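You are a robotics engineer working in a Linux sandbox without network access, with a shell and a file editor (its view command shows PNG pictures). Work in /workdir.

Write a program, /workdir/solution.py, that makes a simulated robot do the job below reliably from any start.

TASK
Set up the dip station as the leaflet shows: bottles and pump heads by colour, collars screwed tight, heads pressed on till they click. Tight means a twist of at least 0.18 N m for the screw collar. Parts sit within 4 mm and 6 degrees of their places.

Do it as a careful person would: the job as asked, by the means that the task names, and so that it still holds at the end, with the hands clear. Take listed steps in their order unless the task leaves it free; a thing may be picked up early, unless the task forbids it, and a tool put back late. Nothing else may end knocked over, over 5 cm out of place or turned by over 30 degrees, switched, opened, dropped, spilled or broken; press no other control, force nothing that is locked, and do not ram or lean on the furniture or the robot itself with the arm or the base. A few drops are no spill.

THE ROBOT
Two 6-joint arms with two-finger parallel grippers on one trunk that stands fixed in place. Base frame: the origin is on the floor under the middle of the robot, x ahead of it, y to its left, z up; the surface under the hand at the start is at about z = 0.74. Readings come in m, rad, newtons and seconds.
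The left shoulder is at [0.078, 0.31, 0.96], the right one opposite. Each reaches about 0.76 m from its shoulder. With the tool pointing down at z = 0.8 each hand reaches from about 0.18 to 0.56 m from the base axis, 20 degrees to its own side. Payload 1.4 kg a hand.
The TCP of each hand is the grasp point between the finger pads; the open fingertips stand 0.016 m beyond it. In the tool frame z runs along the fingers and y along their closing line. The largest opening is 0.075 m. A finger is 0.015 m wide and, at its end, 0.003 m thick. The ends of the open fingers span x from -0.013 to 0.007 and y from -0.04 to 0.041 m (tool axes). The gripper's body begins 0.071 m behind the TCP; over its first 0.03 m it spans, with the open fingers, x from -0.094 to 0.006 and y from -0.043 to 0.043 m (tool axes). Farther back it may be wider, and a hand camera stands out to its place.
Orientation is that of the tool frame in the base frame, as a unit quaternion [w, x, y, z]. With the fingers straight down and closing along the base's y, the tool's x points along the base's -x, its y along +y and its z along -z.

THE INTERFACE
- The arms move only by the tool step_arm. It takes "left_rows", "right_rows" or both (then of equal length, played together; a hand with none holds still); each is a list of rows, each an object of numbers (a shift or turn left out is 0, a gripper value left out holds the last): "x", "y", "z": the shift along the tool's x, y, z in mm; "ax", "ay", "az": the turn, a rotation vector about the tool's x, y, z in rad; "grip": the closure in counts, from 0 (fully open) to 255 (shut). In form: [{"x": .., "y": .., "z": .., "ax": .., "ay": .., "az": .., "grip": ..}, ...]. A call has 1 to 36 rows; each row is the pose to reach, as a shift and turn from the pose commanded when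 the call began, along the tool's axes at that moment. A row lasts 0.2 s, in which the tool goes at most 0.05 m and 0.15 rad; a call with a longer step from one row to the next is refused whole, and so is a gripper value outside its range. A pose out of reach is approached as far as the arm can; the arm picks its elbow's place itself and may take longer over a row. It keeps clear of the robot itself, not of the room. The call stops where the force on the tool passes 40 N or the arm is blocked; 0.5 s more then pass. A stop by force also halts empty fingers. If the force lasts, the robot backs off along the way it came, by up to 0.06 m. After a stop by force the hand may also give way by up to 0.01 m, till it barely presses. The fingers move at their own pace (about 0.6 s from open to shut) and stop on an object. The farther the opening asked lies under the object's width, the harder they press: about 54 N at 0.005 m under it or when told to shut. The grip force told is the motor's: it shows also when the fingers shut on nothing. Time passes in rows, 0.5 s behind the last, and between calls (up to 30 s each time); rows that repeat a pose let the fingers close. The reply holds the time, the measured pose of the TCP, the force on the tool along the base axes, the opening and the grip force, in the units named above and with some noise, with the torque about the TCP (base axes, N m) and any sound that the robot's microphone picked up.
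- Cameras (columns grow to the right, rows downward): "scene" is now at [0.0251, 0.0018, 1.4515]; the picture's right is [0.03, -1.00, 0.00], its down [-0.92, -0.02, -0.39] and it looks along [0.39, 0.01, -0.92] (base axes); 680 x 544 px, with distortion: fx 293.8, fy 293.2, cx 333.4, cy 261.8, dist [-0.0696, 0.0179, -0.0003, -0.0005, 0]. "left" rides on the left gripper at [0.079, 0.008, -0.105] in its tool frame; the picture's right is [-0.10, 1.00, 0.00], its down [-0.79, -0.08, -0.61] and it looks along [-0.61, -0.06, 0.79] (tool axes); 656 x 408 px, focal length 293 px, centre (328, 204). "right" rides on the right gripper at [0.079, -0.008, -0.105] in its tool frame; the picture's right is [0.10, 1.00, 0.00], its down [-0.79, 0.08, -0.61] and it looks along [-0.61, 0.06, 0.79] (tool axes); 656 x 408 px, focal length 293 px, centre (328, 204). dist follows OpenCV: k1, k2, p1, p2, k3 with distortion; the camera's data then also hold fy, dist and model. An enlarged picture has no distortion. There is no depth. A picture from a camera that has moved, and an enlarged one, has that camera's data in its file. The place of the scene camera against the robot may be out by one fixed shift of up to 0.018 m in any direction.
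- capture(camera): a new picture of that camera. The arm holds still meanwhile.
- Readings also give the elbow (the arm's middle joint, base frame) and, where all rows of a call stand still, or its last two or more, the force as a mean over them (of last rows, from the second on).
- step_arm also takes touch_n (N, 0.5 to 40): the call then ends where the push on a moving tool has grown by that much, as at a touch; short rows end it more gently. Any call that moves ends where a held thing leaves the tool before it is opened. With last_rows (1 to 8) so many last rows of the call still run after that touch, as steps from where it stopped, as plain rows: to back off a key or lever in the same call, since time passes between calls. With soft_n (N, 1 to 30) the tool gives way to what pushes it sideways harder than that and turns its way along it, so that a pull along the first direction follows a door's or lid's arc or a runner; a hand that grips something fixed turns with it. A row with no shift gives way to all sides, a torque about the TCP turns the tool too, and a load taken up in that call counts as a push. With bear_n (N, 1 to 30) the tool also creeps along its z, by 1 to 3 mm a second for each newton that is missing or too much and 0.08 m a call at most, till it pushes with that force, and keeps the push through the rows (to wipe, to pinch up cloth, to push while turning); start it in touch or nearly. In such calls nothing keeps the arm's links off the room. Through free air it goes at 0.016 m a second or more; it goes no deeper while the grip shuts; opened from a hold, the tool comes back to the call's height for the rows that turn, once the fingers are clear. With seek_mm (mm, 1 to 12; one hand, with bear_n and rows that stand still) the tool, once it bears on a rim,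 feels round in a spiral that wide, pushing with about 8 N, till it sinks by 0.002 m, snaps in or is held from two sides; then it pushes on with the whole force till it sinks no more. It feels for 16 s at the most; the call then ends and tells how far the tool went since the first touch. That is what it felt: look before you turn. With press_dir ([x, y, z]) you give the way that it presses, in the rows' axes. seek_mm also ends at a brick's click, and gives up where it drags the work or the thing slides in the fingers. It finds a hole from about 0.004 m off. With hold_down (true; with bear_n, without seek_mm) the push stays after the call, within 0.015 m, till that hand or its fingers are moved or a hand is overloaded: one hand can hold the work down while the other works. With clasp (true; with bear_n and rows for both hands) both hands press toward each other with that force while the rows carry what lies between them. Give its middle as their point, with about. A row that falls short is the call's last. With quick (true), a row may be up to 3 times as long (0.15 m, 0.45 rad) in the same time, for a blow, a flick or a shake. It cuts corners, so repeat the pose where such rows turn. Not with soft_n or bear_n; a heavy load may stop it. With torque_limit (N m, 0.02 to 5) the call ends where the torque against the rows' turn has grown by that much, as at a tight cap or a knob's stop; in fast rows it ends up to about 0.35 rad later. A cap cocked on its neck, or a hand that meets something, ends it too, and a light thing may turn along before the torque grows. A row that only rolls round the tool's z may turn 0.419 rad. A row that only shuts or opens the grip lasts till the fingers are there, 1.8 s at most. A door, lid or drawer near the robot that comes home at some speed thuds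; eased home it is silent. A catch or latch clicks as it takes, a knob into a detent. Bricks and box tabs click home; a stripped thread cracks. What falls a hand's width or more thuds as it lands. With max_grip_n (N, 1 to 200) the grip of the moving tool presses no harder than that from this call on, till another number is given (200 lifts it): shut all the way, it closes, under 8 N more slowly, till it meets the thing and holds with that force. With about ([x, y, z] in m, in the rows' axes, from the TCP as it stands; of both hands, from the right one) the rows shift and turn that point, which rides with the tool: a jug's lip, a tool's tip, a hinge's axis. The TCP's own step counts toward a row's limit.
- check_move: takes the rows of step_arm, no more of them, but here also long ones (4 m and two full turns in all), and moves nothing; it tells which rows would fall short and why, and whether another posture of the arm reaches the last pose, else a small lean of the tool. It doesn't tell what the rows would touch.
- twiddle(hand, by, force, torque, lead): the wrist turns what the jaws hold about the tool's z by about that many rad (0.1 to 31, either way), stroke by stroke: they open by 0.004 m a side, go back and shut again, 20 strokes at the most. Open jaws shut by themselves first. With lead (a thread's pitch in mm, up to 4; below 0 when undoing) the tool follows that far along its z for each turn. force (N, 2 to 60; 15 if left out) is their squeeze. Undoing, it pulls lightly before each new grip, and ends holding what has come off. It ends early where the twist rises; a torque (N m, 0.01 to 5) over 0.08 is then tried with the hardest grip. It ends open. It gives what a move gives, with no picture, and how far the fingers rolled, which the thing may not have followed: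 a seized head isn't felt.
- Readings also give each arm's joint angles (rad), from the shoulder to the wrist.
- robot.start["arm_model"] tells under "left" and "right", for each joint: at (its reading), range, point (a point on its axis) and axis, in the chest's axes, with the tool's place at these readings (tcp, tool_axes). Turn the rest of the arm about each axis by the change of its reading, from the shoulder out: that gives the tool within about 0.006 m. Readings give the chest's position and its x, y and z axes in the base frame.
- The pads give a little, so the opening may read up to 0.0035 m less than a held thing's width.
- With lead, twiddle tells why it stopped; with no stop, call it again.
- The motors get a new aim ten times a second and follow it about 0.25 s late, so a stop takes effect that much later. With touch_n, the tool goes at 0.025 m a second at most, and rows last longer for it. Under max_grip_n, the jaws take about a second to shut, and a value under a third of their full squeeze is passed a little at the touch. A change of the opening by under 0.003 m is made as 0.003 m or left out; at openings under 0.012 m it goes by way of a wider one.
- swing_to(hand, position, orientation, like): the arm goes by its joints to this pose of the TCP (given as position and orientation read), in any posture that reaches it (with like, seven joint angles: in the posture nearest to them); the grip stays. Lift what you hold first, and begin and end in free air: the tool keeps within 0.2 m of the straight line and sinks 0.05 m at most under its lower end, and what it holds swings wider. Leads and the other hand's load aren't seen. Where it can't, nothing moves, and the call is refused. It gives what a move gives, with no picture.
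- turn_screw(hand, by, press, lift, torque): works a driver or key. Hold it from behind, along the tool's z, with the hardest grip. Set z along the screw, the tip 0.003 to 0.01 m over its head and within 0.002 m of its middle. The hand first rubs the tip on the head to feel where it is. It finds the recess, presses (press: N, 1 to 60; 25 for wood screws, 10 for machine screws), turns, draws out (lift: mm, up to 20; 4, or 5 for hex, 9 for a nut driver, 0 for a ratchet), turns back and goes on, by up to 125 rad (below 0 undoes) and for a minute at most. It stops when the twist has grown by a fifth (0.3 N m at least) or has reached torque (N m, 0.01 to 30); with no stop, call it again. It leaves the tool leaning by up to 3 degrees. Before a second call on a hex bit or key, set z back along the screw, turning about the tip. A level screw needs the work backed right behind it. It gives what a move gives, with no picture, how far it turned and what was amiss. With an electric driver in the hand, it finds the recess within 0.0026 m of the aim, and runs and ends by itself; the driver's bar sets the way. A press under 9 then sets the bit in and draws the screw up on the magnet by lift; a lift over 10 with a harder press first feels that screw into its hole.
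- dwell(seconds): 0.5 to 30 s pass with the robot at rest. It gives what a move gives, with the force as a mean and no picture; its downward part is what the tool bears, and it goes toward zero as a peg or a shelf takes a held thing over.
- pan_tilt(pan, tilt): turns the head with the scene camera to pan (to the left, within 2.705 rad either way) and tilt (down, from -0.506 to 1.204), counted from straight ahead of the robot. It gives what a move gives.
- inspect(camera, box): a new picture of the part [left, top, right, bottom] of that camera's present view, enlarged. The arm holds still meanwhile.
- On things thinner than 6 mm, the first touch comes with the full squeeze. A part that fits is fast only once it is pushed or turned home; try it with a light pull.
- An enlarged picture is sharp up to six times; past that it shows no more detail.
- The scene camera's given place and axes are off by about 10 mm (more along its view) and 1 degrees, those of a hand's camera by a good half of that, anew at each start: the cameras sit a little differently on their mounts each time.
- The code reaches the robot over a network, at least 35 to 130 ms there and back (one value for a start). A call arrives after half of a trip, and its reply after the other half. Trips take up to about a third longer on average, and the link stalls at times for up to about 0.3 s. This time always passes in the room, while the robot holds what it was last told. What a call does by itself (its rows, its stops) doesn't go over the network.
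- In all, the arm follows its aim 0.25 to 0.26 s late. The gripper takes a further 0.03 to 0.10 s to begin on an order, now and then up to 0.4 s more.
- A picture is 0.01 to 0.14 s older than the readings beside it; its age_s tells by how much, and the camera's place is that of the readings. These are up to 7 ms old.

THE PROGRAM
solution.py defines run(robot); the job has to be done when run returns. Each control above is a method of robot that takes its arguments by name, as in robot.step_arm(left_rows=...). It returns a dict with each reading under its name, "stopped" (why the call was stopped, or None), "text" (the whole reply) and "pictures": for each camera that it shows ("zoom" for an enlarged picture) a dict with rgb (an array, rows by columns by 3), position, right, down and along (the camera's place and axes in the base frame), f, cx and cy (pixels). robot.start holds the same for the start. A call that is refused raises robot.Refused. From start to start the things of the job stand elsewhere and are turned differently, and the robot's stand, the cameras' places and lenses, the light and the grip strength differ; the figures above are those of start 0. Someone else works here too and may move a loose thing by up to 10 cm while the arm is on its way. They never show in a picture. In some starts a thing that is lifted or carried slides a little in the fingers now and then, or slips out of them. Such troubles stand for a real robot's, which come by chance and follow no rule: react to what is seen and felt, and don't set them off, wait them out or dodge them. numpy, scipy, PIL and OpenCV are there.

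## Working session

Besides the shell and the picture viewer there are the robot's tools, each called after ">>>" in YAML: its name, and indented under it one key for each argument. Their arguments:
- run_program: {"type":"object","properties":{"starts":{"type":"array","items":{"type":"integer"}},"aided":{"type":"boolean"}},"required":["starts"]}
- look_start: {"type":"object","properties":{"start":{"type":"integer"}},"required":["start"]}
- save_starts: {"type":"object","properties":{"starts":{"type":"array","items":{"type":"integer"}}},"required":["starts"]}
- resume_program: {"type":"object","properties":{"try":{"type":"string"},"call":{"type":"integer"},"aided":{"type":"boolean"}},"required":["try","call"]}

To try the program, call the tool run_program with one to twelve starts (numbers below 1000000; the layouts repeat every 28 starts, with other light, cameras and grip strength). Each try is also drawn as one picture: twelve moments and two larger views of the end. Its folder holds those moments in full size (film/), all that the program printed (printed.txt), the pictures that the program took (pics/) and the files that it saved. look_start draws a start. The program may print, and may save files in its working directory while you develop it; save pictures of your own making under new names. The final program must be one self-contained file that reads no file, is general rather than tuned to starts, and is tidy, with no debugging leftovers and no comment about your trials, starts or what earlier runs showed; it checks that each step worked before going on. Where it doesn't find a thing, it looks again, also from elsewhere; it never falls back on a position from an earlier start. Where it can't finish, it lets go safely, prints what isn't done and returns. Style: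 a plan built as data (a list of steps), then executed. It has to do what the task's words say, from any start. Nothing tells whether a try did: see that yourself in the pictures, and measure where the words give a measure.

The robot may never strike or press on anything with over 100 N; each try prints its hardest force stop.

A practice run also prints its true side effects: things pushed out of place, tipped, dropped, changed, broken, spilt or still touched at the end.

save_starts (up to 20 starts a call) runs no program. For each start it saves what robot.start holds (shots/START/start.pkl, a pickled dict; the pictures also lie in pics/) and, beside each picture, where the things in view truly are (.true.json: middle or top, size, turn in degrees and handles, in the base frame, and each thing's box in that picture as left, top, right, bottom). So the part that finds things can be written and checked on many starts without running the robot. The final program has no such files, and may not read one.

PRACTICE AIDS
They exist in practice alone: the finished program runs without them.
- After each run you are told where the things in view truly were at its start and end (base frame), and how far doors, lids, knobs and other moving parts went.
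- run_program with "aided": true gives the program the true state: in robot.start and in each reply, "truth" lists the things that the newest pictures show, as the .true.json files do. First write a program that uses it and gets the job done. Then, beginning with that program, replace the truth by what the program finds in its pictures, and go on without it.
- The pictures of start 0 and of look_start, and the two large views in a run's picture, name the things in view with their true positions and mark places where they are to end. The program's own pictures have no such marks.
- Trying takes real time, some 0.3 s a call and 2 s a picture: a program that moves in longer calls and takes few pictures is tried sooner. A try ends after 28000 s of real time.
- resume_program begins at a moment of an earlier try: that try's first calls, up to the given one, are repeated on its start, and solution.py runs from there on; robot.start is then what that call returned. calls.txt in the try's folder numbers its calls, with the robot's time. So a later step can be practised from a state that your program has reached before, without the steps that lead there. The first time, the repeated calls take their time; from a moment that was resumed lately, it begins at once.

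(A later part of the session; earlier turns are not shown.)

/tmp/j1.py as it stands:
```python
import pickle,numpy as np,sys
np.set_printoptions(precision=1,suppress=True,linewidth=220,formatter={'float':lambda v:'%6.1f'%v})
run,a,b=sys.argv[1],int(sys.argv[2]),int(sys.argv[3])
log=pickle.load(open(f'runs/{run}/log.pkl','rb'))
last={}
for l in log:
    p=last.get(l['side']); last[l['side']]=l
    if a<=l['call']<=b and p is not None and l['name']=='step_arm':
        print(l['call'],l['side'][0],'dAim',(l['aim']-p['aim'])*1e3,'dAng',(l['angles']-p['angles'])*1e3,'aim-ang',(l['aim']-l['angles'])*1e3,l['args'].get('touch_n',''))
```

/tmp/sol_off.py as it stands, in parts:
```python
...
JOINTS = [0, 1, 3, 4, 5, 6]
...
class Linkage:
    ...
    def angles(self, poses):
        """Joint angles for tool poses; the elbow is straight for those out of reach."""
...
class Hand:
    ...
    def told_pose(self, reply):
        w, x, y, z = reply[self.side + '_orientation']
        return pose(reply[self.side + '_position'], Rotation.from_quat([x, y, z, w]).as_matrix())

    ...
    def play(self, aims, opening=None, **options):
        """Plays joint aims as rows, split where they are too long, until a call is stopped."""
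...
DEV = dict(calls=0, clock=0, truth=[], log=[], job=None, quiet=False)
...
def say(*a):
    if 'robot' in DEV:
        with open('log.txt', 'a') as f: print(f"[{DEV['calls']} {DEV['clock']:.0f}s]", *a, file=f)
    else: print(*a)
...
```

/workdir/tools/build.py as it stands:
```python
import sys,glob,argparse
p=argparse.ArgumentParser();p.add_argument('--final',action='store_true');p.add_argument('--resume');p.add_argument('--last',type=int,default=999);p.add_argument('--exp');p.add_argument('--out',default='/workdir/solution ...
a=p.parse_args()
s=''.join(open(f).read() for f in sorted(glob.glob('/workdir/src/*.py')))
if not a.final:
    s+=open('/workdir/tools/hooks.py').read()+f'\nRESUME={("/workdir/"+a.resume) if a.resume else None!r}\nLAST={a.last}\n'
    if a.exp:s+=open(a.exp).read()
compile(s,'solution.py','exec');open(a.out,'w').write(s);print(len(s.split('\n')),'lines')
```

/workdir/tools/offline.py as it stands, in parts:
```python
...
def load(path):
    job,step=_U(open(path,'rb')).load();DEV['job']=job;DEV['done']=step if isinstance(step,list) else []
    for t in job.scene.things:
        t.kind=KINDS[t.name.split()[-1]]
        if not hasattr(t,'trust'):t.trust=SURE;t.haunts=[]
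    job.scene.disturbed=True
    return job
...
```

```bash
cd /workdir; python /tmp/j1.py 026_start4 47 75; sed -n 47,60p runs/026_start4/calls.txt
```

```text
47 l dAim [ -51.4  852.3 -1502.8  808.3  126.0  372.7] dAng [ -48.8  852.8 -1526.9  814.7  128.2  372.3] aim-ang [   0.1   -7.0   20.3    1.7   -1.9   -1.4] 
50 l dAim [  10.6    3.3   -7.9  -20.0    1.0    7.1] dAng [   2.9    3.8   31.4    5.6    3.9    1.0] aim-ang [   7.8   -7.5  -19.0  -23.9   -4.8    4.6] 
51 l dAim [  -0.1    1.7   -6.8    1.7  -10.0    6.8] dAng [   5.0   -3.7  -21.8  -10.1   -4.9    3.9] aim-ang [   2.7   -2.0   -4.0  -12.1  -10.0    7.5] 
52 l dAim [  -2.9   13.5   -0.6    2.3   12.4   -2.5] dAng [   0.0    0.0   18.0  -12.4   -0.9    0.7] aim-ang [  -0.2   11.5  -22.5    2.7    3.4    4.3] 
53 l dAim [  -3.0    0.2   -0.5   22.7   12.3   -4.0] dAng [  -0.2    0.1   -7.4    4.0    0.0    0.0] aim-ang [  -3.0   11.5  -15.6   21.3   15.7    0.3] 
54 l dAim [  -2.1    0.1   -0.2    0.2   -0.0   -3.5] dAng [  -1.2   16.7  -43.2   28.6    4.1    0.0] aim-ang [  -3.8   -5.1   27.4   -7.2   11.6   -3.2] 
55 l dAim [   0.0  -13.8    4.1  -23.2   -5.5   -1.6] dAng [   0.0   -3.8   28.4   -9.3    0.0   -0.2] aim-ang [  -3.8  -15.2    3.1  -21.1    6.1   -4.6] 
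58 l dAim [   1.3   -3.5    6.4  -10.4   11.2   -9.6] dAng [   0.0  -20.0   28.6  -31.0    1.4   -8.5] aim-ang [  -2.5    1.3  -19.1   -0.5   15.8   -5.6] 
59 l dAim [   1.0   16.0   -8.4   27.2   -0.3   14.1] dAng [   0.0   -0.9   -2.5   -6.5    9.0    1.3] aim-ang [  -1.4   18.2  -24.9   33.2    6.6    7.1] 
60 l dAim [   1.0    0.3   -0.5    0.5  -25.0    3.9] dAng [   0.0    7.9  -31.2   25.8   -3.7    8.1] aim-ang [  -0.4   10.6    5.7    7.9  -14.7    2.9] 
61 l dAim [   0.9    0.9    3.3  -12.5   -0.2  -16.6] dAng [   0.0    5.1   13.0    0.0   -6.2   -7.8] aim-ang [   0.4    6.4   -4.0   -4.5   -8.7   -5.9] 
62 l dAim [   0.8   -1.0   -5.7   -9.0   19.3   10.6] dAng [   0.0    4.9  -28.1   -1.9    0.0    0.0] aim-ang [   1.2    0.5   18.3  -11.6   10.5    4.7] 
63 l dAim [   0.7  -12.0    3.6    6.9    5.6    6.9] dAng [   0.0   -1.4   24.6    0.4    8.8    6.0] aim-ang [   1.9  -10.2   -2.7   -5.1    7.3    5.6] 
66 l dAim [   2.9   26.8  -44.3   62.3  -32.1    9.1] dAng [   1.2   -1.8  -13.9   28.0   -7.8    2.7] aim-ang [   3.5   18.5  -33.1   29.2  -17.0   11.9] 
67 l dAim [   0.8    0.9   -1.5    0.8   -0.1    0.4] dAng [   0.9   26.8  -65.4   45.7   -9.8    9.1] aim-ang [   3.4   -7.4   30.8  -15.7   -7.4    3.2] 
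68 l dAim [  -1.5  -11.6    0.3  -21.6   24.1  -15.8] dAng [   0.0    0.0   27.0   -6.8    1.8    0.0] aim-ang [   1.9  -19.0    4.2  -30.5   14.9  -12.6] 
69 l dAim [  -1.7    1.0   -1.8    0.9    0.3    0.4] dAng [   0.0  -14.4   11.4  -24.9    0.5   -8.6] aim-ang [   0.2   -3.6   -9.0   -4.7   14.7   -3.6] 
70 l dAim [  -1.8   14.3   -6.3   24.7   -0.1   17.3] dAng [   0.0    2.2  -17.2    8.3    1.8    4.0] aim-ang [  -1.7    8.5    2.0   11.7   12.8    9.7] 
71 l dAim [  -1.9    1.1    4.1    0.5   -0.1    0.2] dAng [   0.0    0.0   17.5   -0.1    4.7    4.4] aim-ang [  -3.6    9.6  -11.5   12.3    8.0    5.5] 
72 l dAim [   0.4    8.2   11.7  -41.9  -14.9  -13.1] dAng [  -0.5   16.3    0.0  -28.7   -4.4   -6.6] aim-ang [  -2.7    1.6    0.3   -1.0   -2.5   -1.0] 5
73 l dAim [  -6.1  -23.2   86.6  -89.6   10.7  -10.7] dAng [  -6.1  -20.0   85.9  -89.6    5.7  -10.7] aim-ang [  -2.7   -1.6    1.0   -1.0    2.5   -1.0] 
74 l dAim [  11.7   35.0  -74.7   83.1  -21.4   24.7] dAng [   3.4   37.3  -82.1   64.5    6.3    2.7] aim-ang [   5.6   -3.9    8.4   17.6  -25.2   21.0] 6
75 l dAim [   0.0    0.0    0.0    0.0    0.0    0.0] dAng [   0.0    0.9   -6.6   29.9    0.0   14.1] aim-ang [   5.6   -4.8   15.0  -12.3  -25.2    6.9] 
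47 71.6 s step_arm
48 71.7 s capture
49 72.3 s inspect
50 74.3 s step_arm
51 75.1 s step_arm
52 75.9 s step_arm
53 76.6 s step_arm
54 77.8 s step_arm
55 78.6 s step_arm
56 78.6 s capture
57 79.1 s inspect
58 81.2 s step_arm
59 82.0 s step_arm
60 83.0 s step_arm
```

```bash
cd /workdir; cat > /tmp/j2.py <<'E'
import pickle,numpy as np,sys
np.set_printoptions(precision=1,suppress=True,linewidth=220,formatter={'float':lambda v:'%6.1f'%v})
run,a,b=sys.argv[1],int(sys.argv[2]),int(sys.argv[3])
log=pickle.load(open(f'runs/{run}/log.pkl','rb'))
last={}
for l in log:
    p=last.get(l['side']); last[l['side']]=l
    if a<=l['call']<=b and p is not None and l['side']==sys.argv[4]:
        print(l['call'],l['name'][:4],'%.1f'%l['clock'],'ang',l['angles']*1e3,'dAng',(l['angles']-p['angles'])*1e3,'pos',l['pose'][:3,3]*1e3, l['force'])
E
python /tmp/j2.py 037_start2 48 75 left; cat tools/kin.py | head -40; ls /tmp/*.py | head -80
```

```text
48 step 74.2 ang [-479.5 1181.7  475.4 1201.5  461.1  987.1] dAng [-125.5  887.1 -1590.5  780.4   53.6  198.8] pos [ 557.7   11.4  797.6] [  -4.2    1.4   -1.0]
49 capt 74.2 ang [-479.5 1181.7  475.4 1201.5  461.1  987.1] dAng [   0.0    0.0    0.0    0.0    0.0    0.0] pos [ 557.7   11.4  797.6] [  -4.2    1.4   -1.0]
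51 step 77.5 ang [-476.5 1191.4  489.5 1177.4  478.4 1000.1] dAng [   3.0    9.7   14.1  -24.1   17.3   13.0] pos [ 560.1   10.9  790.3] [  -2.8    1.2   -0.8]
52 step 78.7 ang [-476.5 1206.4  467.3 1177.7  473.9 1000.1] dAng [   0.0   15.0  -22.2    0.3   -4.5    0.0] pos [ 563.3   10.2  788.5] [  -3.9    2.2   -1.0]
53 step 79.8 ang [-476.5 1203.3  487.6 1184.2  469.4  990.7] dAng [   0.0   -3.1   20.4    6.5   -4.5   -9.3] pos [ 557.4   13.6  784.0] [   3.7   -1.6   -1.6]
54 step 81.0 ang [-476.5 1202.7  481.9 1179.3  469.3  990.4] dAng [   0.0   -0.6   -5.8   -4.9   -0.1   -0.3] pos [ 559.9   12.4  786.1] [   0.8   -0.5   -1.3]
55 step 82.1 ang [-476.5 1202.7  474.3 1179.7  469.3  990.4] dAng [   0.0    0.0   -7.5    0.4    0.0    0.0] pos [ 561.6   11.5  788.2] [   1.6   -0.6   -2.3]
56 step 83.4 ang [-476.5 1193.0  474.3 1182.0  471.8  997.3] dAng [   0.0   -9.6    0.0    2.2    2.5    6.9] pos [ 562.7   10.7  793.4] [   1.0   -0.7   -1.6]
57 capt 83.4 ang [-476.5 1193.0  474.3 1182.0  471.8  997.3] dAng [   0.0    0.0    0.0    0.0    0.0    0.0] pos [ 562.7   10.7  793.4] [   1.0   -0.7   -1.6]
59 step 86.6 ang [-476.5 1180.1  516.8 1160.1  475.4  994.5] dAng [   0.0  -12.9   42.5  -21.8    3.6   -2.9] pos [ 558.1   11.3  788.4] [   1.2   -0.8   -1.6]
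60 step 87.7 ang [-476.5 1185.9  492.9 1157.5  469.5  996.7] dAng [   0.0    5.8  -23.9   -2.7   -5.9    2.2] pos [ 564.0    9.6  792.1] [  -3.6    1.6   -1.1]
61 step 88.9 ang [-476.6 1185.9  526.8 1142.8  469.5  994.3] dAng [  -0.1    0.0   33.9  -14.6   -0.0   -2.3] pos [ 558.9   12.1  783.0] [   4.3   -1.8   -1.2]
62 step 90.0 ang [-477.3 1183.9  499.9 1159.2  469.5  994.3] dAng [  -0.8   -2.0  -26.9   16.3    0.0    0.0] pos [ 562.0   10.1  791.2] [  -0.9    0.8   -1.1]
63 step 91.2 ang [-477.3 1192.5  481.0 1177.7  469.5  994.3] dAng [   0.0    8.6  -18.9   18.5    0.0    0.0] pos [ 561.2   10.5  791.4] [  -2.9    1.4   -0.9]
64 step 92.3 ang [-477.3 1195.0  476.9 1180.6  469.5  993.3] dAng [   0.0    2.4   -4.0    2.9    0.0   -1.0] pos [ 561.2   10.5  791.1] [  -2.0    1.1   -0.6]
65 capt 92.3 ang [-477.3 1195.0  476.9 1180.6  469.5  993.3] dAng [   0.0    0.0    0.0    0.0    0.0    0.0] pos [ 561.2   10.5  791.1] [  -2.0    1.1   -0.6]
67 step 95.6 ang [-485.1 1202.5  494.2 1176.5  469.5  982.0] dAng [  -7.8    7.5   17.2   -4.1    0.0  -11.3] pos [ 555.4    9.6  782.4] [  -3.2    2.1    1.0]
68 step 96.8 ang [-488.5 1218.5  458.3 1187.9  469.5  977.6] dAng [  -3.4   16.0  -35.9   11.4    0.0   -4.4] pos [ 557.8    6.1  783.7] [  -3.7    1.9   -0.6]
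69 step 97.9 ang [-488.5 1211.6  458.3 1179.6  470.7  973.6] dAng [  -0.0   -6.9    0.0   -8.2    1.1   -3.9] pos [ 560.2    4.5  787.8] [  -1.1    0.8   -1.2]
70 step 99.0 ang [-489.4 1211.6  468.3 1179.6  470.7  974.8] dAng [  -0.9    0.0   10.0    0.0    0.0    1.2] pos [ 557.6    5.2  784.9] [  -0.5    0.5   -1.9]
71 step 100.2 ang [-489.4 1211.8  454.7 1179.6  465.1  974.8] dAng [   0.0    0.2  -13.6    0.0   -5.6    0.0] pos [ 561.2    4.4  788.5] [  -3.1    1.5   -0.6]
72 step 101.3 ang [-489.4 1217.4  441.2 1192.1  465.1  974.8] dAng [   0.0    5.6  -13.5   12.4    0.0    0.0] pos [ 560.8    4.6  789.0] [  -1.6    0.4   -0.2]
73 capt 101.3 ang [-489.4 1217.4  441.2 1192.1  465.1  974.8] dAng [   0.0    0.0    0.0    0.0    0.0    0.0] pos [ 560.8    4.6  789.0] [  -1.6    0.4   -0.2]
75 step 104.8 ang [-489.4 1215.9  472.3 1174.3  465.1  972.6] dAng [   0.0   -1.5   31.1  -17.8    0.0   -2.3] pos [ 556.8    6.1  780.8] [  -2.9    2.0   -1.0]
import numpy as np
from scipy.spatial.transform import Rotation as Ro
def rot(a,t): return Ro.from_rotvec(np.asarray(a,float)*t).as_matrix()
def quat2R(q): return Ro.from_quat([*q[1:],q[0]]).as_matrix()
def T(R,p):
    M=np.eye(4);M[:3,:3]=R;M[:3,3]=p;return M
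def tool(az,tilt):
    return rot([0,0,1],az)@rot([0,1,0],-tilt)@np.diag([-1.,1,-1])
class Arm:
    J=[0,1,3,4,5,6]
    def __init__(s,st,h):
        m=st['arm_model'][h];c=np.array([0,0,.96])
        s.at=np.array(m['at'])[s.J];s.rng=np.array(m['range'])[s.J]
        s.P=np.array(m['point'])[s.J]+c;s.A=np.array(m['axis'])[s.J];s.A/=np.linalg.norm(s.A,axis=1)[:,None]
        s.T0=T(Ro.from_matrix(np.array(m['tool_axes']).T).as_matrix(),np.array(m['tcp'])+c)
    def fk(s,q):
        M=np.eye(4);P=[];A=[]
        for i in range(6):
            P.append(M[:3,:3]@s.P[i]+M[:3,3]);A.append(M[:3,:3]@s.A[i])
            R=rot(s.A[i],q[i]-s.at[i]);M=M@T(R,s.P[i]-R@s.P[i])
        M=M@s.T0;P=np.array(P);A=np.array(A)
        J=np.vstack([np.cross(A,M[:3,3]-P).T,A.T])
        return M,J,P
    def ik(s,G,q=None):
        q=(s.at if q is None else q).copy()
        for it in range(80):
            M,J,_=s.fk(q)
            e=np.r_[G[:3,3]-M[:3,3],Ro.from_matrix(G[:3,:3]@M[:3,:3].T).as_rotvec()]
            if np.abs(e).max()<1e-4: return q,True
            W=np.array([1,1,1,.2,.2,.2])
            Jw=J*W[:,None]
            d=np.linalg.solve(Jw.T@Jw+1e-4*np.eye(6),Jw.T@(e*W))
            q=np.clip(q+d*min(1,.4/np.abs(d).max()),s.rng[:,0],s.rng[:,1])
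        return q,False
/tmp/a.py
/tmp/a1.py
/tmp/a2.py
/tmp/an1.py
/tmp/an2.py
/tmp/b.py
/tmp/body.py
/tmp/c.py
/tmp/c1.py
/tmp/d.py
/tmp/e1.py
/tmp/e2.py
/tmp/e3.py
/tmp/exp.py
/tmp/fing.py
/tmp/j1.py
/tmp/j2.py
/tmp/k1.py
/tmp/k2.py
/tmp/k3.py
/tmp/sol_off.py
/tmp/st.py
/tmp/st2.py
/tmp/st3.py
/tmp/t.py
/tmp/t1.py
/tmp/v1.py
```

```bash
cd /workdir; cat > /tmp/j3.py <<'E'
import pickle,numpy as np,sys,glob
np.set_printoptions(precision=2,suppress=True,linewidth=220,formatter={'float':lambda v:'%6.2f'%v})
rows=[]
for f in glob.glob('runs/037*/log.pkl')+glob.glob('runs/026*/log.pkl'):
    log=pickle.load(open(f,'rb'));last={}
    for l in log:
        if l['name']!='step_arm':continue
        p=last.get(l['side']); last[l['side']]=l
        if p is None or l['args'] or abs(l['opening']-p['opening'])>1e-3 or abs(l['force'][2])>5:continue
        if np.abs(l['aim']-p['aim']).max()>.04 or np.abs(l['aim']-p['aim']).max()==0:continue
        rows.append(np.r_[l['angles'][2],l['angles']-l['aim'],l['aim']-p['aim'],p['angles']-p['aim'],l['side']=='left',l['angles']])
R=np.array(rows);print(len(R))
for lo,hi in((.2,.55),(.55,.8),(.8,1.1),(1.1,1.5),(1.5,3)):
    r=R[(R[:,0]>lo)&(R[:,0]<hi)];y=r[:,3]*1e3;s=np.where(r[:,19:20]>0,1,-1);m=np.c_[s,s*0+1,s*0+1,s*0+1,s,s]
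    X=np.c_[r[:,7:13]*m*1e3,r[:,13:19]*m*1e3,np.ones(len(r))]
    c=np.linalg.lstsq(X,y,rcond=None)[0]
    print(lo,hi,len(r),'std',r[:,1:7].std(0)*1e3,'res %.1f'%(y-X@c).std());print('   ',c)
E
python /tmp/j3.py
```

```text
2059
0.2 0.55 348 std [  2.97   9.01  14.78  13.91  10.47   7.90] res 14.2
    [  0.10  -0.08  -0.15   0.17  -0.02  -0.14   0.29   0.17  -0.07   0.03  -0.18   0.11  -1.29]
0.55 0.8 384 std [ 60.27  28.28  84.80  56.88  37.35  71.69] res 84.0
    [ -0.27   0.16  -0.19   0.16   0.15   0.47  -1.20  -1.06  -1.00  -0.11  -0.45   0.24  -6.53]
0.8 1.1 819 std [ 42.01  26.74  59.84  41.78  14.05  11.10] res 59.7
    [  0.03  -0.09  -0.10   0.11  -0.06  -0.04   0.85  -0.42  -0.07   0.00   0.10  -0.06  -2.17]
1.1 1.5 224 std [ 52.66  30.51  17.19  32.69 100.18  85.32] res 16.7
    [ -0.11   0.03  -0.13   0.13   0.05  -0.01   0.53  -0.17   0.28   0.18  -0.07   0.02  -0.47]
1.5 3 284 std [ 27.54   6.94   5.50  12.15  23.78 158.71] res 4.4
    [  0.01   0.06  -0.64   0.04  -0.04  -0.02  -0.07   0.06   0.22   0.06   0.00   0.06  -0.12]
```

```bash
cd /workdir; sed -i 's/^R=np.array(rows);print(len(R))/R=np.array(rows);R=R[(np.abs(R[:,1:7]).max(1)<.06)\&(np.abs(R[:,13:19]).max(1)<.06)];print(len(R))/' /tmp/j3.py; python /tmp/j3.py; grep -rhm1 "commanded pose now" runs/0*/printed.txt runs/0*/log.txt 2>/dev/null | head -3 | cut -c1-500
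```

```text
2042
0.2 0.55 341 std [  2.98   8.86  14.13  13.74  10.41   7.70] res 13.6
    [ -0.00  -0.07  -0.08   0.17   0.05  -0.05   0.34   0.16  -0.02   0.08  -0.13   0.05  -1.22]
0.55 0.8 380 std [  2.94   7.55   8.64  13.07  11.32  10.29] res 8.2
    [  0.17   0.12   0.01   0.13   0.02   0.05  -0.12   0.17  -0.11  -0.04   0.00  -0.06   0.22]
0.8 1.1 816 std [  3.19   6.83   6.77  13.66  11.08   9.76] res 6.3
    [  0.02   0.10  -0.02   0.11   0.00  -0.05   0.06   0.04   0.13   0.07  -0.02  -0.00  -0.12]
1.1 1.5 222 std [  3.43   6.50   5.12  13.87  12.50  10.96] res 4.3
    [ -0.04   0.05  -0.13   0.10   0.03  -0.03  -0.04   0.10   0.24   0.07  -0.02   0.05   0.55]
1.5 3 283 std [  4.02   6.95   4.56  12.17  10.67   8.61] res 3.2
    [  0.01   0.04  -0.63   0.04  -0.03  -0.02  -0.09   0.04   0.19   0.06   0.01   0.05  -0.46]
[53 74s]    robot: right stopped in row 5 (right hand): the force on the tool changed by as much as was asked; the commanded pose now lies on the row's line, as far along as the tool got 
[62 84s]    robot: right stopped in row 9 (right hand): the force on the tool changed by as much as was asked; the commanded pose now lies on the row's line, as far along as the tool got 
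[64 84s]    robot: right stopped in row 6 (right hand): the force on the tool changed by as much as was asked; the commanded pose now lies on the row's line, as far along as the tool got 
```

```bash
cd /workdir; cat > /tmp/j4.py <<'E'
import pickle,numpy as np,sys,glob
np.set_printoptions(precision=2,suppress=True,linewidth=220,formatter={'float':lambda v:'%6.1f'%v})
n=0
for f in sorted(glob.glob('runs/037*/log.pkl'))[:3]:
    log=pickle.load(open(f,'rb'));last={}
    for l in log:
        if l['name']!='step_arm':continue
        p=last.get(l['side']); last[l['side']]=l
        if p is None or l['args']:continue
        if np.abs(l['aim']-p['aim']).max()==0 and l['opening']>.07 and l['angles'][2]<1.0:
            print(l['call'],'%.2f'%l['angles'][2],'dAng',(l['angles']-p['angles'])*1e3,'err',(l['angles']-l['aim'])*1e3)
E
python /tmp/j4.py | head -40
```

```text
113 0.69 dAng [   0.0   -2.0    2.1    4.0   -0.1   -0.0] err [   3.5    6.0    4.6  -11.9    8.9   10.9]
228 0.51 dAng [   0.7   -7.4   10.9    0.2    2.9    1.8] err [  -3.6   13.4   -7.2    1.2  -10.7   -7.6]
1249 1.00 dAng [   0.0   -3.3    4.7    0.7   -0.6   -0.5] err [  -0.2    9.8  -10.2    2.8    4.8    2.8]
1324 0.91 dAng [   0.0    0.0   -1.6    8.0    0.0    0.0] err [   6.9   10.7   -8.1   -6.0   17.8   11.1]
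78 0.54 dAng [   0.2   -2.8    7.2    3.1    2.0    1.7] err [  -3.5    0.7   18.5  -15.7  -11.9   -4.6]
```

```bash
cd /workdir; cat > /tmp/exp.py <<'E'
def experiment(job):
    hand=job.hands[0];robot=DEV['robot']
    np.set_printoptions(formatter={'float':lambda v:'%7.1f'%v})
    q=np.array([-.1,.9,.47,1.2,.3,.6])
    hand.play([*np.linspace(hand.aim,q,12)[1:],q,q])
    def show(t,r): say(t,np.array(r['left_joint angles'])[JOINTS]*1e3,np.array(r['left_position'])*1e3,np.array(r['left_force']))
    show('at',DEV['reply'])
    for k in range(8): show('still1',robot.step_arm(left_rows=[{}]))
    for k in range(4): show('still5',robot.step_arm(left_rows=[{}]*5))
    for k in range(4): show('dwell',robot.dwell(seconds=1))
    for k in range(4): show('other',robot.step_arm(right_rows=[{}]))
    for k in range(8): show('tiny',robot.step_arm(left_rows=[{'y':.1*(-1)**k}]))
    for k in range(8): show('y3',robot.step_arm(left_rows=[{'y':3*(-1)**k}]*2))
    for k in range(8): show('roll',robot.step_arm(left_rows=[{'az':.02*(-1)**k}]*2))
    for k in range(12): show('x.4',robot.step_arm(left_rows=[{'x':.4}]*2))
    say(robot.step_arm(left_rows=[{}])['text'])
E
python tools/build.py --last 0 --exp /tmp/exp.py
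```

```text
1950 lines
```

>>> run_program:
  starts: [2]
  aided: true

```text
start 2: the program ran to its end; ended at 58 s after 58 calls; force stops 0; side effects: none; picture: runs/038_start2/film.png
truly, at the start (base frame, m): drip pan middle [0.362, 0.149, 0.752], turned -72.0 degrees; red dip bottle middle [0.533, 0.301, 0.801], turned -105.0 degrees; pump middle [0.628, -0.24, 0.826], turned -90.0 degrees; yellow dip bottle middle [0.571, 0.2, 0.801], turned -102.0 degrees; pump middle [0.628, -0.3, 0.826], turned -90.0 degrees; green dip bottle middle [0.46, 0.419, 0.801], turned -87.0 degrees; pump middle [0.628, -0.36, 0.826], turned -90.0 degrees; screw collar middle [0.431, -0.076, 0.749], turned -68.0 degrees; red pump head middle [0.352, -0.194, 0.752], turned 152.0 degrees; screw collar middle [0.554, -0.251, 0.749], turned -76.0 degrees; yellow pump head middle [0.433, -0.328, 0.752], turned 175.0 degrees; screw collar middle [0.53, -0.329, 0.749], turned -89.0 degrees; green pump head middle [0.417, -0.175, 0.752], turned -176.0 degrees
truly, at the end (base frame, m): drip pan middle [0.362, 0.149, 0.752], turned -72.0 degrees; red dip bottle middle [0.533, 0.301, 0.801], turned -105.0 degrees; pump middle [0.628, -0.24, 0.826], turned -90.0 degrees; yellow dip bottle middle [0.571, 0.2, 0.801], turned -102.0 degrees; pump middle [0.628, -0.3, 0.826], turned -90.0 degrees; green dip bottle middle [0.46, 0.419, 0.801], turned -87.0 degrees; pump middle [0.628, -0.36, 0.826], turned -90.0 degrees; screw collar middle [0.431, -0.076, 0.749], turned -68.0 degrees; red pump head middle [0.352, -0.194, 0.752], turned 152.0 degrees; screw collar middle [0.554, -0.251, 0.749], turned -76.0 degrees; yellow pump head middle [0.433, -0.328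, 0.752], turned 175.0 degrees; screw collar middle [0.53, -0.329, 0.749], turned -89.0 degrees; green pump head middle [0.417, -0.175, 0.752], turned -176.0 degrees; leaflet middle [0.763, 0.174, 0.873], turned -89.0 degrees
```

```bash
cd /workdir; cut -c1-190 runs/038_start2/log.txt
```

```text
[0 0s] STEP 0 check the left camera
[1 3s] at [  105.0   913.0   693.0   976.0  1281.0  -585.0] [  627.0   216.5   949.5] [    2.2    -0.2     0.4]
[1 3s] still1 [  105.0   913.0   702.0   969.0  1281.0  -586.0] [  627.0   216.5   948.1] [    3.2    -0.1     1.4]
[1 3s] still1 [  105.0   911.0   702.0   969.0  1281.0  -586.0] [  627.0   216.5   948.1] [    2.7    -0.1     1.2]
[1 3s] still1 [  105.0   911.0   702.0   969.0  1281.0  -586.0] [  627.0   216.5   948.1] [    3.5    -0.8     0.4]
[1 3s] still1 [  105.0   911.0   702.0   969.0  1281.0  -586.0] [  626.9   216.5   948.1] [    1.9     0.0     0.8]
[1 3s] still1 [  105.0   911.0   702.0   969.0  1279.0  -586.0] [  626.9   216.4   948.1] [    3.2    -0.2     0.3]
[1 3s] still1 [  105.0   911.0   702.0   969.0  1279.0  -586.0] [  626.9   216.4   948.1] [    3.3     0.0     0.8]
[1 3s] still1 [  105.0   911.0   702.0   969.0  1279.0  -586.0] [  626.9   216.4   948.1] [    2.3    -0.5     1.2]
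[1 3s] still1 [  105.0   911.0   702.0   969.0  1279.0  -586.0] [  626.9   216.4   948.2] [    3.0    -0.1     0.4]
[1 3s] still5 [  105.0   911.0   702.0   969.0  1279.0  -586.0] [  626.9   216.4   948.2] [    2.4     0.4     0.3]
[1 3s] still5 [  105.0   911.0   702.0   969.0  1279.0  -586.0] [  626.9   216.4   948.3] [    2.3     0.4     0.1]
[1 3s] still5 [  105.0   911.0   702.0   969.0  1279.0  -586.0] [  626.9   216.4   948.3] [    1.0     0.2     0.3]
[1 3s] still5 [  105.0   911.0   703.0   969.0  1279.0  -588.0] [  626.9   216.4   948.4] [    1.3     0.2     0.3]
[1 3s] dwell [  105.0   911.0   703.0   969.0  1279.0  -588.0] [  626.9   216.4   948.4] [    1.2    -0.9     0.3]
[1 3s] dwell [  105.0   911.0   703.0   969.0  1279.0  -588.0] [  626.9   216.4   948.5] [    1.7     0.1    -0.2]
[1 3s] dwell [  105.0   911.0   703.0   969.0  1279.0  -588.0] [  626.9   216.4   948.5] [    1.8    -0.3     0.9]
[1 3s] dwell [  105.0   909.0   703.0   969.0  1279.0  -588.0] [  626.9   216.3   948.6] [    1.3     0.0     0.0]
[1 3s] other [  105.0   909.0   703.0   969.0  1279.0  -588.0] [  626.9   216.3   948.6] [    0.0     0.1     0.8]
[1 3s] other [  105.0   909.0   703.0   969.0  1279.0  -588.0] [  626.9   216.2   948.6] [    0.8    -0.2     0.9]
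[1 3s] other [  105.0   909.0   703.0   969.0  1279.0  -588.0] [  626.9   216.2   948.6] [    0.9     0.4     0.1]
[1 3s] other [  105.0   909.0   703.0   969.0  1279.0  -588.0] [  626.9   216.2   948.6] [    0.4     0.4     0.7]
[1 3s] tiny [  105.0   911.0   698.0   969.0  1279.0  -588.0] [  627.6   216.0   950.1] [   -1.5     0.3     0.3]
[1 3s] tiny [  103.0   909.0   698.0   969.0  1279.0  -588.0] [  627.6   216.5   950.3] [    2.1     0.4     1.2]
[1 3s] tiny [  103.0   909.0   698.0   969.0  1279.0  -588.0] [  627.6   216.5   950.4] [    0.9    -0.1     0.7]
[1 3s] tiny [  103.0   908.0   714.0   967.0  1279.0  -588.0] [  625.5   217.1   946.3] [    4.1    -0.6     0.8]
[1 3s] tiny [  101.0   906.0   716.0   963.0  1279.0  -590.0] [  625.8   217.8   946.8] [    1.5     0.4     0.2]
[1 3s] tiny [  101.0   906.0   709.0   963.0  1278.0  -590.0] [  627.1   217.8   949.0] [   -0.9     0.3    -1.0]
[1 3s] tiny [  101.0   906.0   707.0   963.0  1278.0  -590.0] [  627.4   217.3   949.4] [   -1.5    -1.1    -0.6]
[1 3s] tiny [  101.0   906.0   707.0   963.0  1278.0  -590.0] [  627.5   217.3   949.5] [   -1.8    -0.1    -0.7]
[1 3s] y3 [   99.0   923.0   663.0   972.0  1278.0  -593.0] [  633.2   218.4   955.4] [   -3.5    -0.3    -1.2]
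[1 3s] y3 [   99.0   916.0   693.0   976.0  1276.0  -593.0] [  627.4   218.4   947.9] [    4.8    -0.4     0.5]
[1 3s] y3 [   96.0   916.0   672.0   974.0  1276.0  -595.0] [  631.4   219.9   955.2] [   -3.6     0.3    -1.3]
[1 3s] y3 [   99.0   913.0   695.0   976.0  1276.0  -595.0] [  627.0   218.0   949.2] [    3.6    -0.7     1.7]
[1 3s] y3 [   96.0   915.0   675.0   974.0  1276.0  -595.0] [  630.9   219.9   955.0] [   -4.6     0.2    -1.2]
[1 3s] y3 [  101.0   909.0   707.0   970.0  1276.0  -595.0] [  626.2   217.3   947.7] [    4.9     0.1     0.6]
[1 3s] y3 [   98.0   911.0   688.0   967.0  1276.0  -595.0] [  630.3   219.3   953.4] [   -4.6     0.4    -1.5]
[1 3s] y3 [  101.0   909.0   707.0   969.0  1276.0  -595.0] [  626.4   218.0   947.9] [    4.1     0.7     0.9]
[1 3s] roll [  101.0   899.0   728.0   962.0  1276.0  -614.0] [  624.9   217.9   947.1] [    0.9     1.1    -1.3]
[1 3s] roll [  101.0   901.0   707.0   960.0  1276.0  -609.0] [  628.6   217.5   953.4] [   -2.5     0.6     0.1]
[1 3s] roll [  101.0   901.0   716.0   962.0  1276.0  -611.0] [  627.1   217.9   950.6] [    0.9    -0.2     0.3]
[1 3s] roll [  101.0   904.0   700.0   960.0  1276.0  -609.0] [  629.9   217.5   954.1] [   -4.0     0.0    -1.0]
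[1 3s] roll [  101.0   902.0   710.0   960.0  1276.0  -611.0] [  628.0   218.1   951.1] [    2.0     0.2     1.6]
[1 3s] roll [   99.0   909.0   681.0   965.0  1276.0  -609.0] [  632.1   218.6   957.0] [   -3.8    -0.1    -1.7]
[1 3s] roll [  101.0   913.0   674.0   972.0  1276.0  -611.0] [  631.4   217.2   957.0] [    0.1     0.5     0.0]
[1 3s] roll [   99.0   913.0   688.0   974.0  1276.0  -609.0] [  629.0   218.6   952.3] [   -0.9     0.8     0.3]
[1 3s] x.4 [   99.0   913.0   688.0   974.0  1276.0  -607.0] [  629.1   218.6   952.3] [   -1.2    -0.8    -0.5]
[1 3s] x.4 [   99.0   911.0   703.0   974.0  1276.0  -607.0] [  626.4   219.1   948.1] [    4.4    -0.3     1.3]
[1 3s] x.4 [   99.0   909.0   707.0   972.0  1276.0  -607.0] [  626.1   218.6   947.9] [    5.1    -0.3     0.2]
[1 3s] x.4 [   99.0   902.0   717.0   967.0  1276.0  -607.0] [  625.3   218.8   947.7] [    4.3     0.1     1.9]
[1 3s] x.4 [   99.0   899.0   728.0   962.0  1276.0  -607.0] [  625.1   218.4   947.0] [    3.9    -0.9     0.8]
[1 3s] x.4 [   99.0   899.0   728.0   960.0  1276.0  -607.0] [  625.1   218.4   947.0] [    5.2    -0.6     1.2]
[1 3s] x.4 [   98.0   892.0   742.0   953.0  1276.0  -607.0] [  624.2   219.9   947.0] [    3.9     0.0     0.3]
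[1 3s] x.4 [   98.0   892.0   742.0   953.0  1276.0  -607.0] [  624.2   219.9   947.1] [    3.7    -0.7     0.6]
[1 3s] x.4 [   98.0   890.0   742.0   953.0  1274.0  -607.0] [  624.2   219.9   947.1] [    3.7    -0.3     0.8]
[1 3s] x.4 [   98.0   887.0   754.0   948.0  1274.0  -607.0] [  623.9   220.2   946.8] [    4.0    -0.9     1.2]
[1 3s] x.4 [   98.0   885.0   754.0   948.0  1274.0  -607.0] [  623.9   220.2   946.8] [    4.0     0.0     0.3]
[1 3s] x.4 [   98.0   880.0   764.0   942.0  1274.0  -607.0] [  622.8   220.8   946.6] [    3.7    -0.7     1.3]
[1 3s] clock: 58.4
left_position: [0.6229, 0.2208, 0.9466]
left_orientation: [0.298, 0.366, 0.879, -0.069]
left_force: [4.5, -0.6, 0.8]
left_mean force: [4.36, -0.52, 0.8]
left_torque: [0.01, 0.0, 0.0]
left_opening: 0.075
left_gripper_force: 0.0
left_joint angles: [0.098, 0.88, 0.0, 0.764, 0.942, 1.274, -0.607]
left_elbow: [0.282, 0.278, 1.1279]
right_position: [0.3219, -0.23, 1.0197]
right_orientation: [0.003, -0.004, 1.0, 0.004]
right_force: [-0.8, -0.4, 0.0]
right_mean force: [0.08, 0.33, 0.16]
right_torque: [0.0, -0.03, 0.0]
right_opening: 0.075
right_gripper_force: 0.0
right_joint angles: [0.223, 0.164, 0.0, 1.489, 1.482, 1.566, 0.216]
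right_elbow: [0.121, -0.2859, 1.2199]
left joints allow a turn about the tool's z of: [1.396, -2.618]
chest position: [0.0001, -0.0, 0.96]
chest axes: [[1.0, 0.0, 0.0], [0.0, 1.0, 0.0], [0.0, 0.0, 1.0]]
[1 3s] END
```

```bash
cd /workdir; cat > /tmp/exp.py <<'E'
def experiment(job):
    hand=job.hands[0];robot=DEV['robot']
    q=np.array([-.1,.9,.47,1.2,.3,.6])
    hand.play([*np.linspace(hand.aim,q,12)[1:],q,q]);out={}
    def rec(t,r): out.setdefault(t,[]).append(np.r_[hand.linkage.angles(hand.told_pose(r)[None])[0],r['left_position'],r['clock']])
    rec('at',DEV['reply']);first=DEV['reply']
    def home():
        try: rec('swing',robot.swing_to(hand='left',position=first['left_position'],orientation=first['left_orientation']))
        except robot.Refused as e: say(e)
    for k in range(30): rec('tiny',robot.step_arm(left_rows=[{'y':.1*(-1)**k}]*2))
    home()
    for k in range(20): rec('back',robot.step_arm(left_rows=[{'y':.1},{},{}]))
    home()
    for k in range(20): rec('many',robot.step_arm(left_rows=[{'y':.1*(-1)**j} for j in range(10)]))
    home()
    for k in range(20): rec('big',robot.step_arm(left_rows=[{'x':20},{'x':10},{'x':.01},{'x':.01}]))
    for k in range(10): home()
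    for k in range(20): rec('micro',robot.step_arm(left_rows=[{'y':.001*(-1)**k}]*2))
    home()
    for k in range(20): rec('rot',robot.step_arm(left_rows=[{'az':.0005*(-1)**k}]*2))
    pickle.dump(out,open('out.pkl','wb'))
E
python tools/build.py --last 0 --exp /tmp/exp.py
```

```text
1955 lines
```

>>> run_program:
  starts: [2]
  aided: true

```text
start 2: the program ran to its end; ended at 182 s after 145 calls; force stops 0; side effects: none; picture: runs/039_start2/film.png
truly, at the start (base frame, m): drip pan middle [0.362, 0.149, 0.752], turned -72.0 degrees; red dip bottle middle [0.533, 0.301, 0.801], turned -105.0 degrees; pump middle [0.628, -0.24, 0.826], turned -90.0 degrees; yellow dip bottle middle [0.571, 0.2, 0.801], turned -102.0 degrees; pump middle [0.628, -0.3, 0.826], turned -90.0 degrees; green dip bottle middle [0.46, 0.419, 0.801], turned -87.0 degrees; pump middle [0.628, -0.36, 0.826], turned -90.0 degrees; screw collar middle [0.431, -0.076, 0.749], turned -68.0 degrees; red pump head middle [0.352, -0.194, 0.752], turned 152.0 degrees; screw collar middle [0.554, -0.251, 0.749], turned -76.0 degrees; yellow pump head middle [0.433, -0.328, 0.752], turned 175.0 degrees; screw collar middle [0.53, -0.329, 0.749], turned -89.0 degrees; green pump head middle [0.417, -0.175, 0.752], turned -176.0 degrees
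truly, at the end (base frame, m): drip pan middle [0.362, 0.149, 0.752], turned -72.0 degrees; red dip bottle middle [0.533, 0.301, 0.801], turned -105.0 degrees; pump middle [0.628, -0.24, 0.826], turned -90.0 degrees; yellow dip bottle middle [0.571, 0.2, 0.801], turned -102.0 degrees; pump middle [0.628, -0.3, 0.826], turned -90.0 degrees; green dip bottle middle [0.46, 0.419, 0.801], turned -87.0 degrees; pump middle [0.628, -0.36, 0.826], turned -90.0 degrees; screw collar middle [0.431, -0.076, 0.749], turned -68.0 degrees; red pump head middle [0.352, -0.194, 0.752], turned 152.0 degrees; screw collar middle [0.554, -0.251, 0.749], turned -76.0 degrees; yellow pump head middle [0.433, -0.328, 0.752], turned 175.0 degrees; screw collar middle [0.53, -0.329, 0.749], turned -89.0 degrees; green pump head middle [0.417, -0.175, 0.752], turned -176.0 degrees; leaflet middle [0.763, 0.174, 0.873], turned -89.0 degrees
```

```bash
cd /workdir; cat runs/039_start2/log.txt | cut -c1-200; python - <<'E'
import pickle,numpy as np
np.set_printoptions(linewidth=220,formatter={'float':lambda v:'%.0f'%v})
o=pickle.load(open('/workdir/runs/039_start2/out.pkl','rb'));a=np.array(o['at'][0])
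for k,v in o.items():
    if k=='at':continue
    v=np.array(v)-a;print(k)
    for j,n in ((1,'sh'),(2,'el'),(3,'wr'),(0,'base')):print('  ',n,v[:,j]*1e3)
    print('   pos std',np.round(v[:,6:9].std(0)*1e3,2).tolist())
E
```

```text
[0 0s] STEP 0 check the left camera
[1 3s] END
tiny
   sh [2 3 3 2 1 1 2 -3 -3 -4 0 -1 0 -1 -1 0 -5 -1 -1 -2 -2 -2 -4 -5 -5 -6 -6 -5 -6 -3]
   el [0 -2 -3 -1 -2 -2 -15 -3 -2 0 -7 -5 -12 -8 -8 -10 -1 -3 -3 10 10 9 5 6 6 4 2 4 5 4]
   wr [-1 0 2 1 2 2 -0 -6 -6 -8 -3 -4 -2 -3 -3 -1 -8 -1 -1 -1 -1 -0 -3 -4 -4 -9 -8 -6 -6 -3]
   base [1 1 2 2 2 2 3 3 3 3 4 4 3 3 2 2 2 2 2 4 4 4 3 3 3 4 5 4 4 2]
   pos std [1.16, 0.49, 1.92]
swing
   sh [-8 -10 -10 -15 -15 -15 -15 -15 -15 -15 -15 -15 -15 -11]
   el [16 19 12 20 20 21 21 21 21 22 22 22 22 17]
   wr [-12 -10 -15 -23 -23 -23 -23 -23 -23 -24 -24 -24 -24 -21]
   base [-0 -0 0 -0 -0 -0 -0 -1 -1 -1 -1 -1 -1 -1]
   pos std [0.78, 0.15, 1.09]
back
   sh [-8 -6 -6 -6 -5 -5 -8 1 -3 -3 0 -2 -2 -2 0 -5 -6 -4 -4 -3]
   el [16 11 19 10 8 8 7 -11 6 7 2 19 17 16 13 20 21 18 17 14]
   wr [-12 -9 -7 -10 -8 -8 -11 -4 -7 -7 -3 -3 -2 -1 2 -3 -3 -1 -0 1]
   base [-0 -0 1 -1 -1 -1 -0 0 0 0 2 -1 -1 -1 -1 -1 -1 -1 -1 -1]
   pos std [1.77, 0.35, 2.62]
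many
   sh [-9 -4 -3 -7 -9 -5 -8 -10 -9 -14 -14 -16 -14 -17 -16 -15 -13 -15 -12 -11]
   el [18 8 7 21 28 12 18 23 16 39 35 28 27 35 29 27 32 25 30 19]
   wr [-10 -1 -1 -11 -7 -2 -8 -10 -8 -9 -14 -18 -12 -17 -17 -16 -13 -19 -12 -12]
   base [0 -1 -1 -1 -0 -2 -1 -2 -1 -3 -2 -2 -2 -2 -3 -3 -2 -2 -3 -3]
   pos std [1.04, 0.49, 1.65]
big
   sh [-2 -8 2 -20 -10 -7 -16 -18 -35 -27 -22 -21 -17 -22 -16 -5 -19 -11 -8 -12]
   el [-3 10 -6 34 19 12 23 22 61 47 36 35 23 36 28 6 29 10 8 16]
   wr [-14 -22 -15 -31 -26 -23 -27 -20 -43 -39 -32 -30 -22 -32 -29 -17 -27 -17 -17 -21]
   base [-0 -0 0 2 0 -2 -2 2 -0 2 -1 1 1 -1 1 1 0 2 1 -0]
   pos std [1.15, 0.63, 0.76]
micro
   sh [-15 -15 -12 -11 -11 -11 -12 -12 -12 -11 -11 -12 -12 -12 -12 -12 -10 -11 -11 -11]
   el [22 22 18 16 16 16 17 17 17 17 17 18 18 18 18 18 15 17 17 17]
   wr [-24 -24 -20 -19 -19 -19 -20 -20 -20 -20 -20 -21 -21 -21 -21 -21 -20 -20 -20 -21]
   base [-1 -1 -1 -0 -0 -0 -0 -0 -0 -0 -0 -0 -0 -0 -0 -0 -1 -1 -1 -1]
   pos std [0.06, 0.08, 0.23]
rot
   sh [-10 -10 -10 -11 -5 -6 -6 -5 -8 -8 -5 -8 -5 -6 -6 -7 -7 -9 -8 -8]
   el [12 13 14 16 1 4 4 2 7 7 3 14 10 12 13 14 14 11 9 9]
   wr [-17 -18 -18 -19 -11 -12 -12 -11 -14 -14 -10 -15 -9 -10 -10 -11 -11 -15 -14 -14]
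   base [1 0 0 0 -0 -0 -0 -0 1 1 2 -0 -0 -0 -0 -0 -0 -0 -0 -0]
   pos std [0.76, 0.31, 1.36]
```

```bash
cd /workdir; grep -n "seek\|bear" /tmp/src_036/*.py runs/026_start4/solution.py | cut -c1-220; grep -n "def lower" -A32 runs/026_start4/solution.py | cut -c1-170; grep -h "robot:" runs/026_start[146]/log.txt | grep -v TOUCH | cut -c1-260 | head -20
```

```text
/tmp/src_036/e_arm.py:233:            if 'bear_n' in options:
/tmp/src_036/e_arm.py:236:            self.aim = self.readings if reply['stopped'] or 'bear_n' in options else aims[first + len(rows) - 1]
/tmp/src_036/h_job.py:149:            hand.still(3, bear_n=8, seek_mm=4)
runs/026_start4/solution.py:853:            if 'bear_n' in options:
runs/026_start4/solution.py:856:            self.aim = self.readings if reply['stopped'] or 'bear_n' in options else aims[first + len(rows) - 1]
runs/026_start4/solution.py:1418:            hand.still(3, bear_n=8, seek_mm=4)
1406:    def lower(self, hand, goal, force, step=0.003):
1407-        """Moves the held thing toward a goal till it is pushed back this hard. Returns how far above it stays."""
1408-        hand.move(goal @ inverse(hand.held.local), step, touch_n=force)
1409-        say('  lowered', difference(hand.held.world, goal) / U, hand.force)
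1410-        return hand.held.position[2] - goal[2, 3]
1411-
1412-    def insert(self, thing, base, seat, depth):
1413-        """Puts a thing into a seat of this depth, given in the axes of its base."""
1414-        hand, goal = self.fetch(thing, Place(base.world @ seat, depth + 10 * MM))
1415-        seat = inverse(base.world) @ goal
1416-        self.line_up(hand, lambda: raised(base.world @ seat, depth + 6 * MM), base)
1417-        if self.lower(hand, raised(base.world @ seat, -3 * MM), 5) > 3 * MM + depth / 3:
1418-            hand.still(3, bear_n=8, seek_mm=4)
1419-            self.lower(hand, raised(base.world @ seat, -3 * MM), 6)
1420-        thing.seated = True
1421-        self.let_go(hand, base.world @ seat, thing.doubt(1.5, 1.5, 1.5, 1.5))
1422-        self.watch(hand, thing, base)
1423-        say('SEATED', thing.name, difference(thing.world, base.world @ seat) / U)
1424-
1425-    def put_pan(self):
1426-        self.insert(self.scene.pan, self.scene.station, pose(np.array([RECESS_X, 0, PLATE_TOP]) * MM), (RECESS_TOP - PLATE_TOP) * MM)
1427-
1428-    def put_bottle(self, pocket):
1429-        self.insert(self.scene.bottles[self.order[pocket]], self.scene.station,
1430-                    pose(np.array([0, POCKET_Y[pocket], PLATE_TOP]) * MM), (POCKET_TOP - PLATE_TOP) * MM)
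1431-
1432-    def put_pump(self, pocket):
1433-        self.insert(self.scene.pumps[pocket], self.scene.bottles[self.order[pocket]], pose(UP * (NECK_TOP - FLANGE) * MM), FLANGE * MM)
1434-
1435-    def put_collar(self, pocket):
1436-        pump, bottle, collar = self.scene.pumps[pocket], self.scene.bottles[self.order[pocket]], self.scene.collars[pocket]
1437-        top = raised(pump.world, STEM_TOP * MM)
1438-        hand, goal = self.fetch(collar, Place(raised(bottle.world, THREAD_START * MM), top[2, 3] - bottle.position[2] - (THREAD_START - 10) * MM))
[339 536s]    robot: left stopped in row 16 (left hand): the torque grew by the amount asked; the commanded pose is now the measured one 
[437 708s]    robot: left stopped in row 4 (left hand): the torque grew by the amount asked; the commanded pose is now the measured one 
[512 858s]    robot: right stopped in row 18 (right hand): the torque grew by the amount asked; the commanded pose is now the measured one 
[550 906s]    robot: right  ['heard: snap']
[591 959s]    robot: left  ['heard: snap']
[648 1024s]    robot: right  ['heard: snap']
[73 106s]    robot: left stopped in row 3 (left hand): it sank and bears again, or is held from two sides; the commanded pose is now the measured one ['the left tool went since the first touch: [-0.0003, -0.0054, -0.0053]']
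[332 517s]    robot: left stopped in row 16 (left hand): the torque grew by the amount asked; the commanded pose is now the measured one 
[426 681s]    robot: left stopped in row 7 (left hand): the torque grew by the amount asked; the commanded pose is now the measured one 
[505 828s]    robot: right stopped in row 17 (right hand): the torque grew by the amount asked; the commanded pose is now the measured one 
[69 114s]    robot: right  ['the right tool went since the first touch: [0.0028, 0.0012, -0.0046]']
[356 579s]    robot: left stopped in row 16 (left hand): the torque grew by the amount asked; the commanded pose is now the measured one 
[449 748s]    robot: right stopped in row 14 (right hand): the torque grew by the amount asked; the commanded pose is now the measured one 
[533 905s]    robot: right stopped in row 17 (right hand): the torque grew by the amount asked; the commanded pose is now the measured one 
[589 977s]    robot: right  ['heard: snap']
[650 1050s]    robot: left  ['heard: snap']
[760 1177s]    robot: right  ['heard: snap']
```

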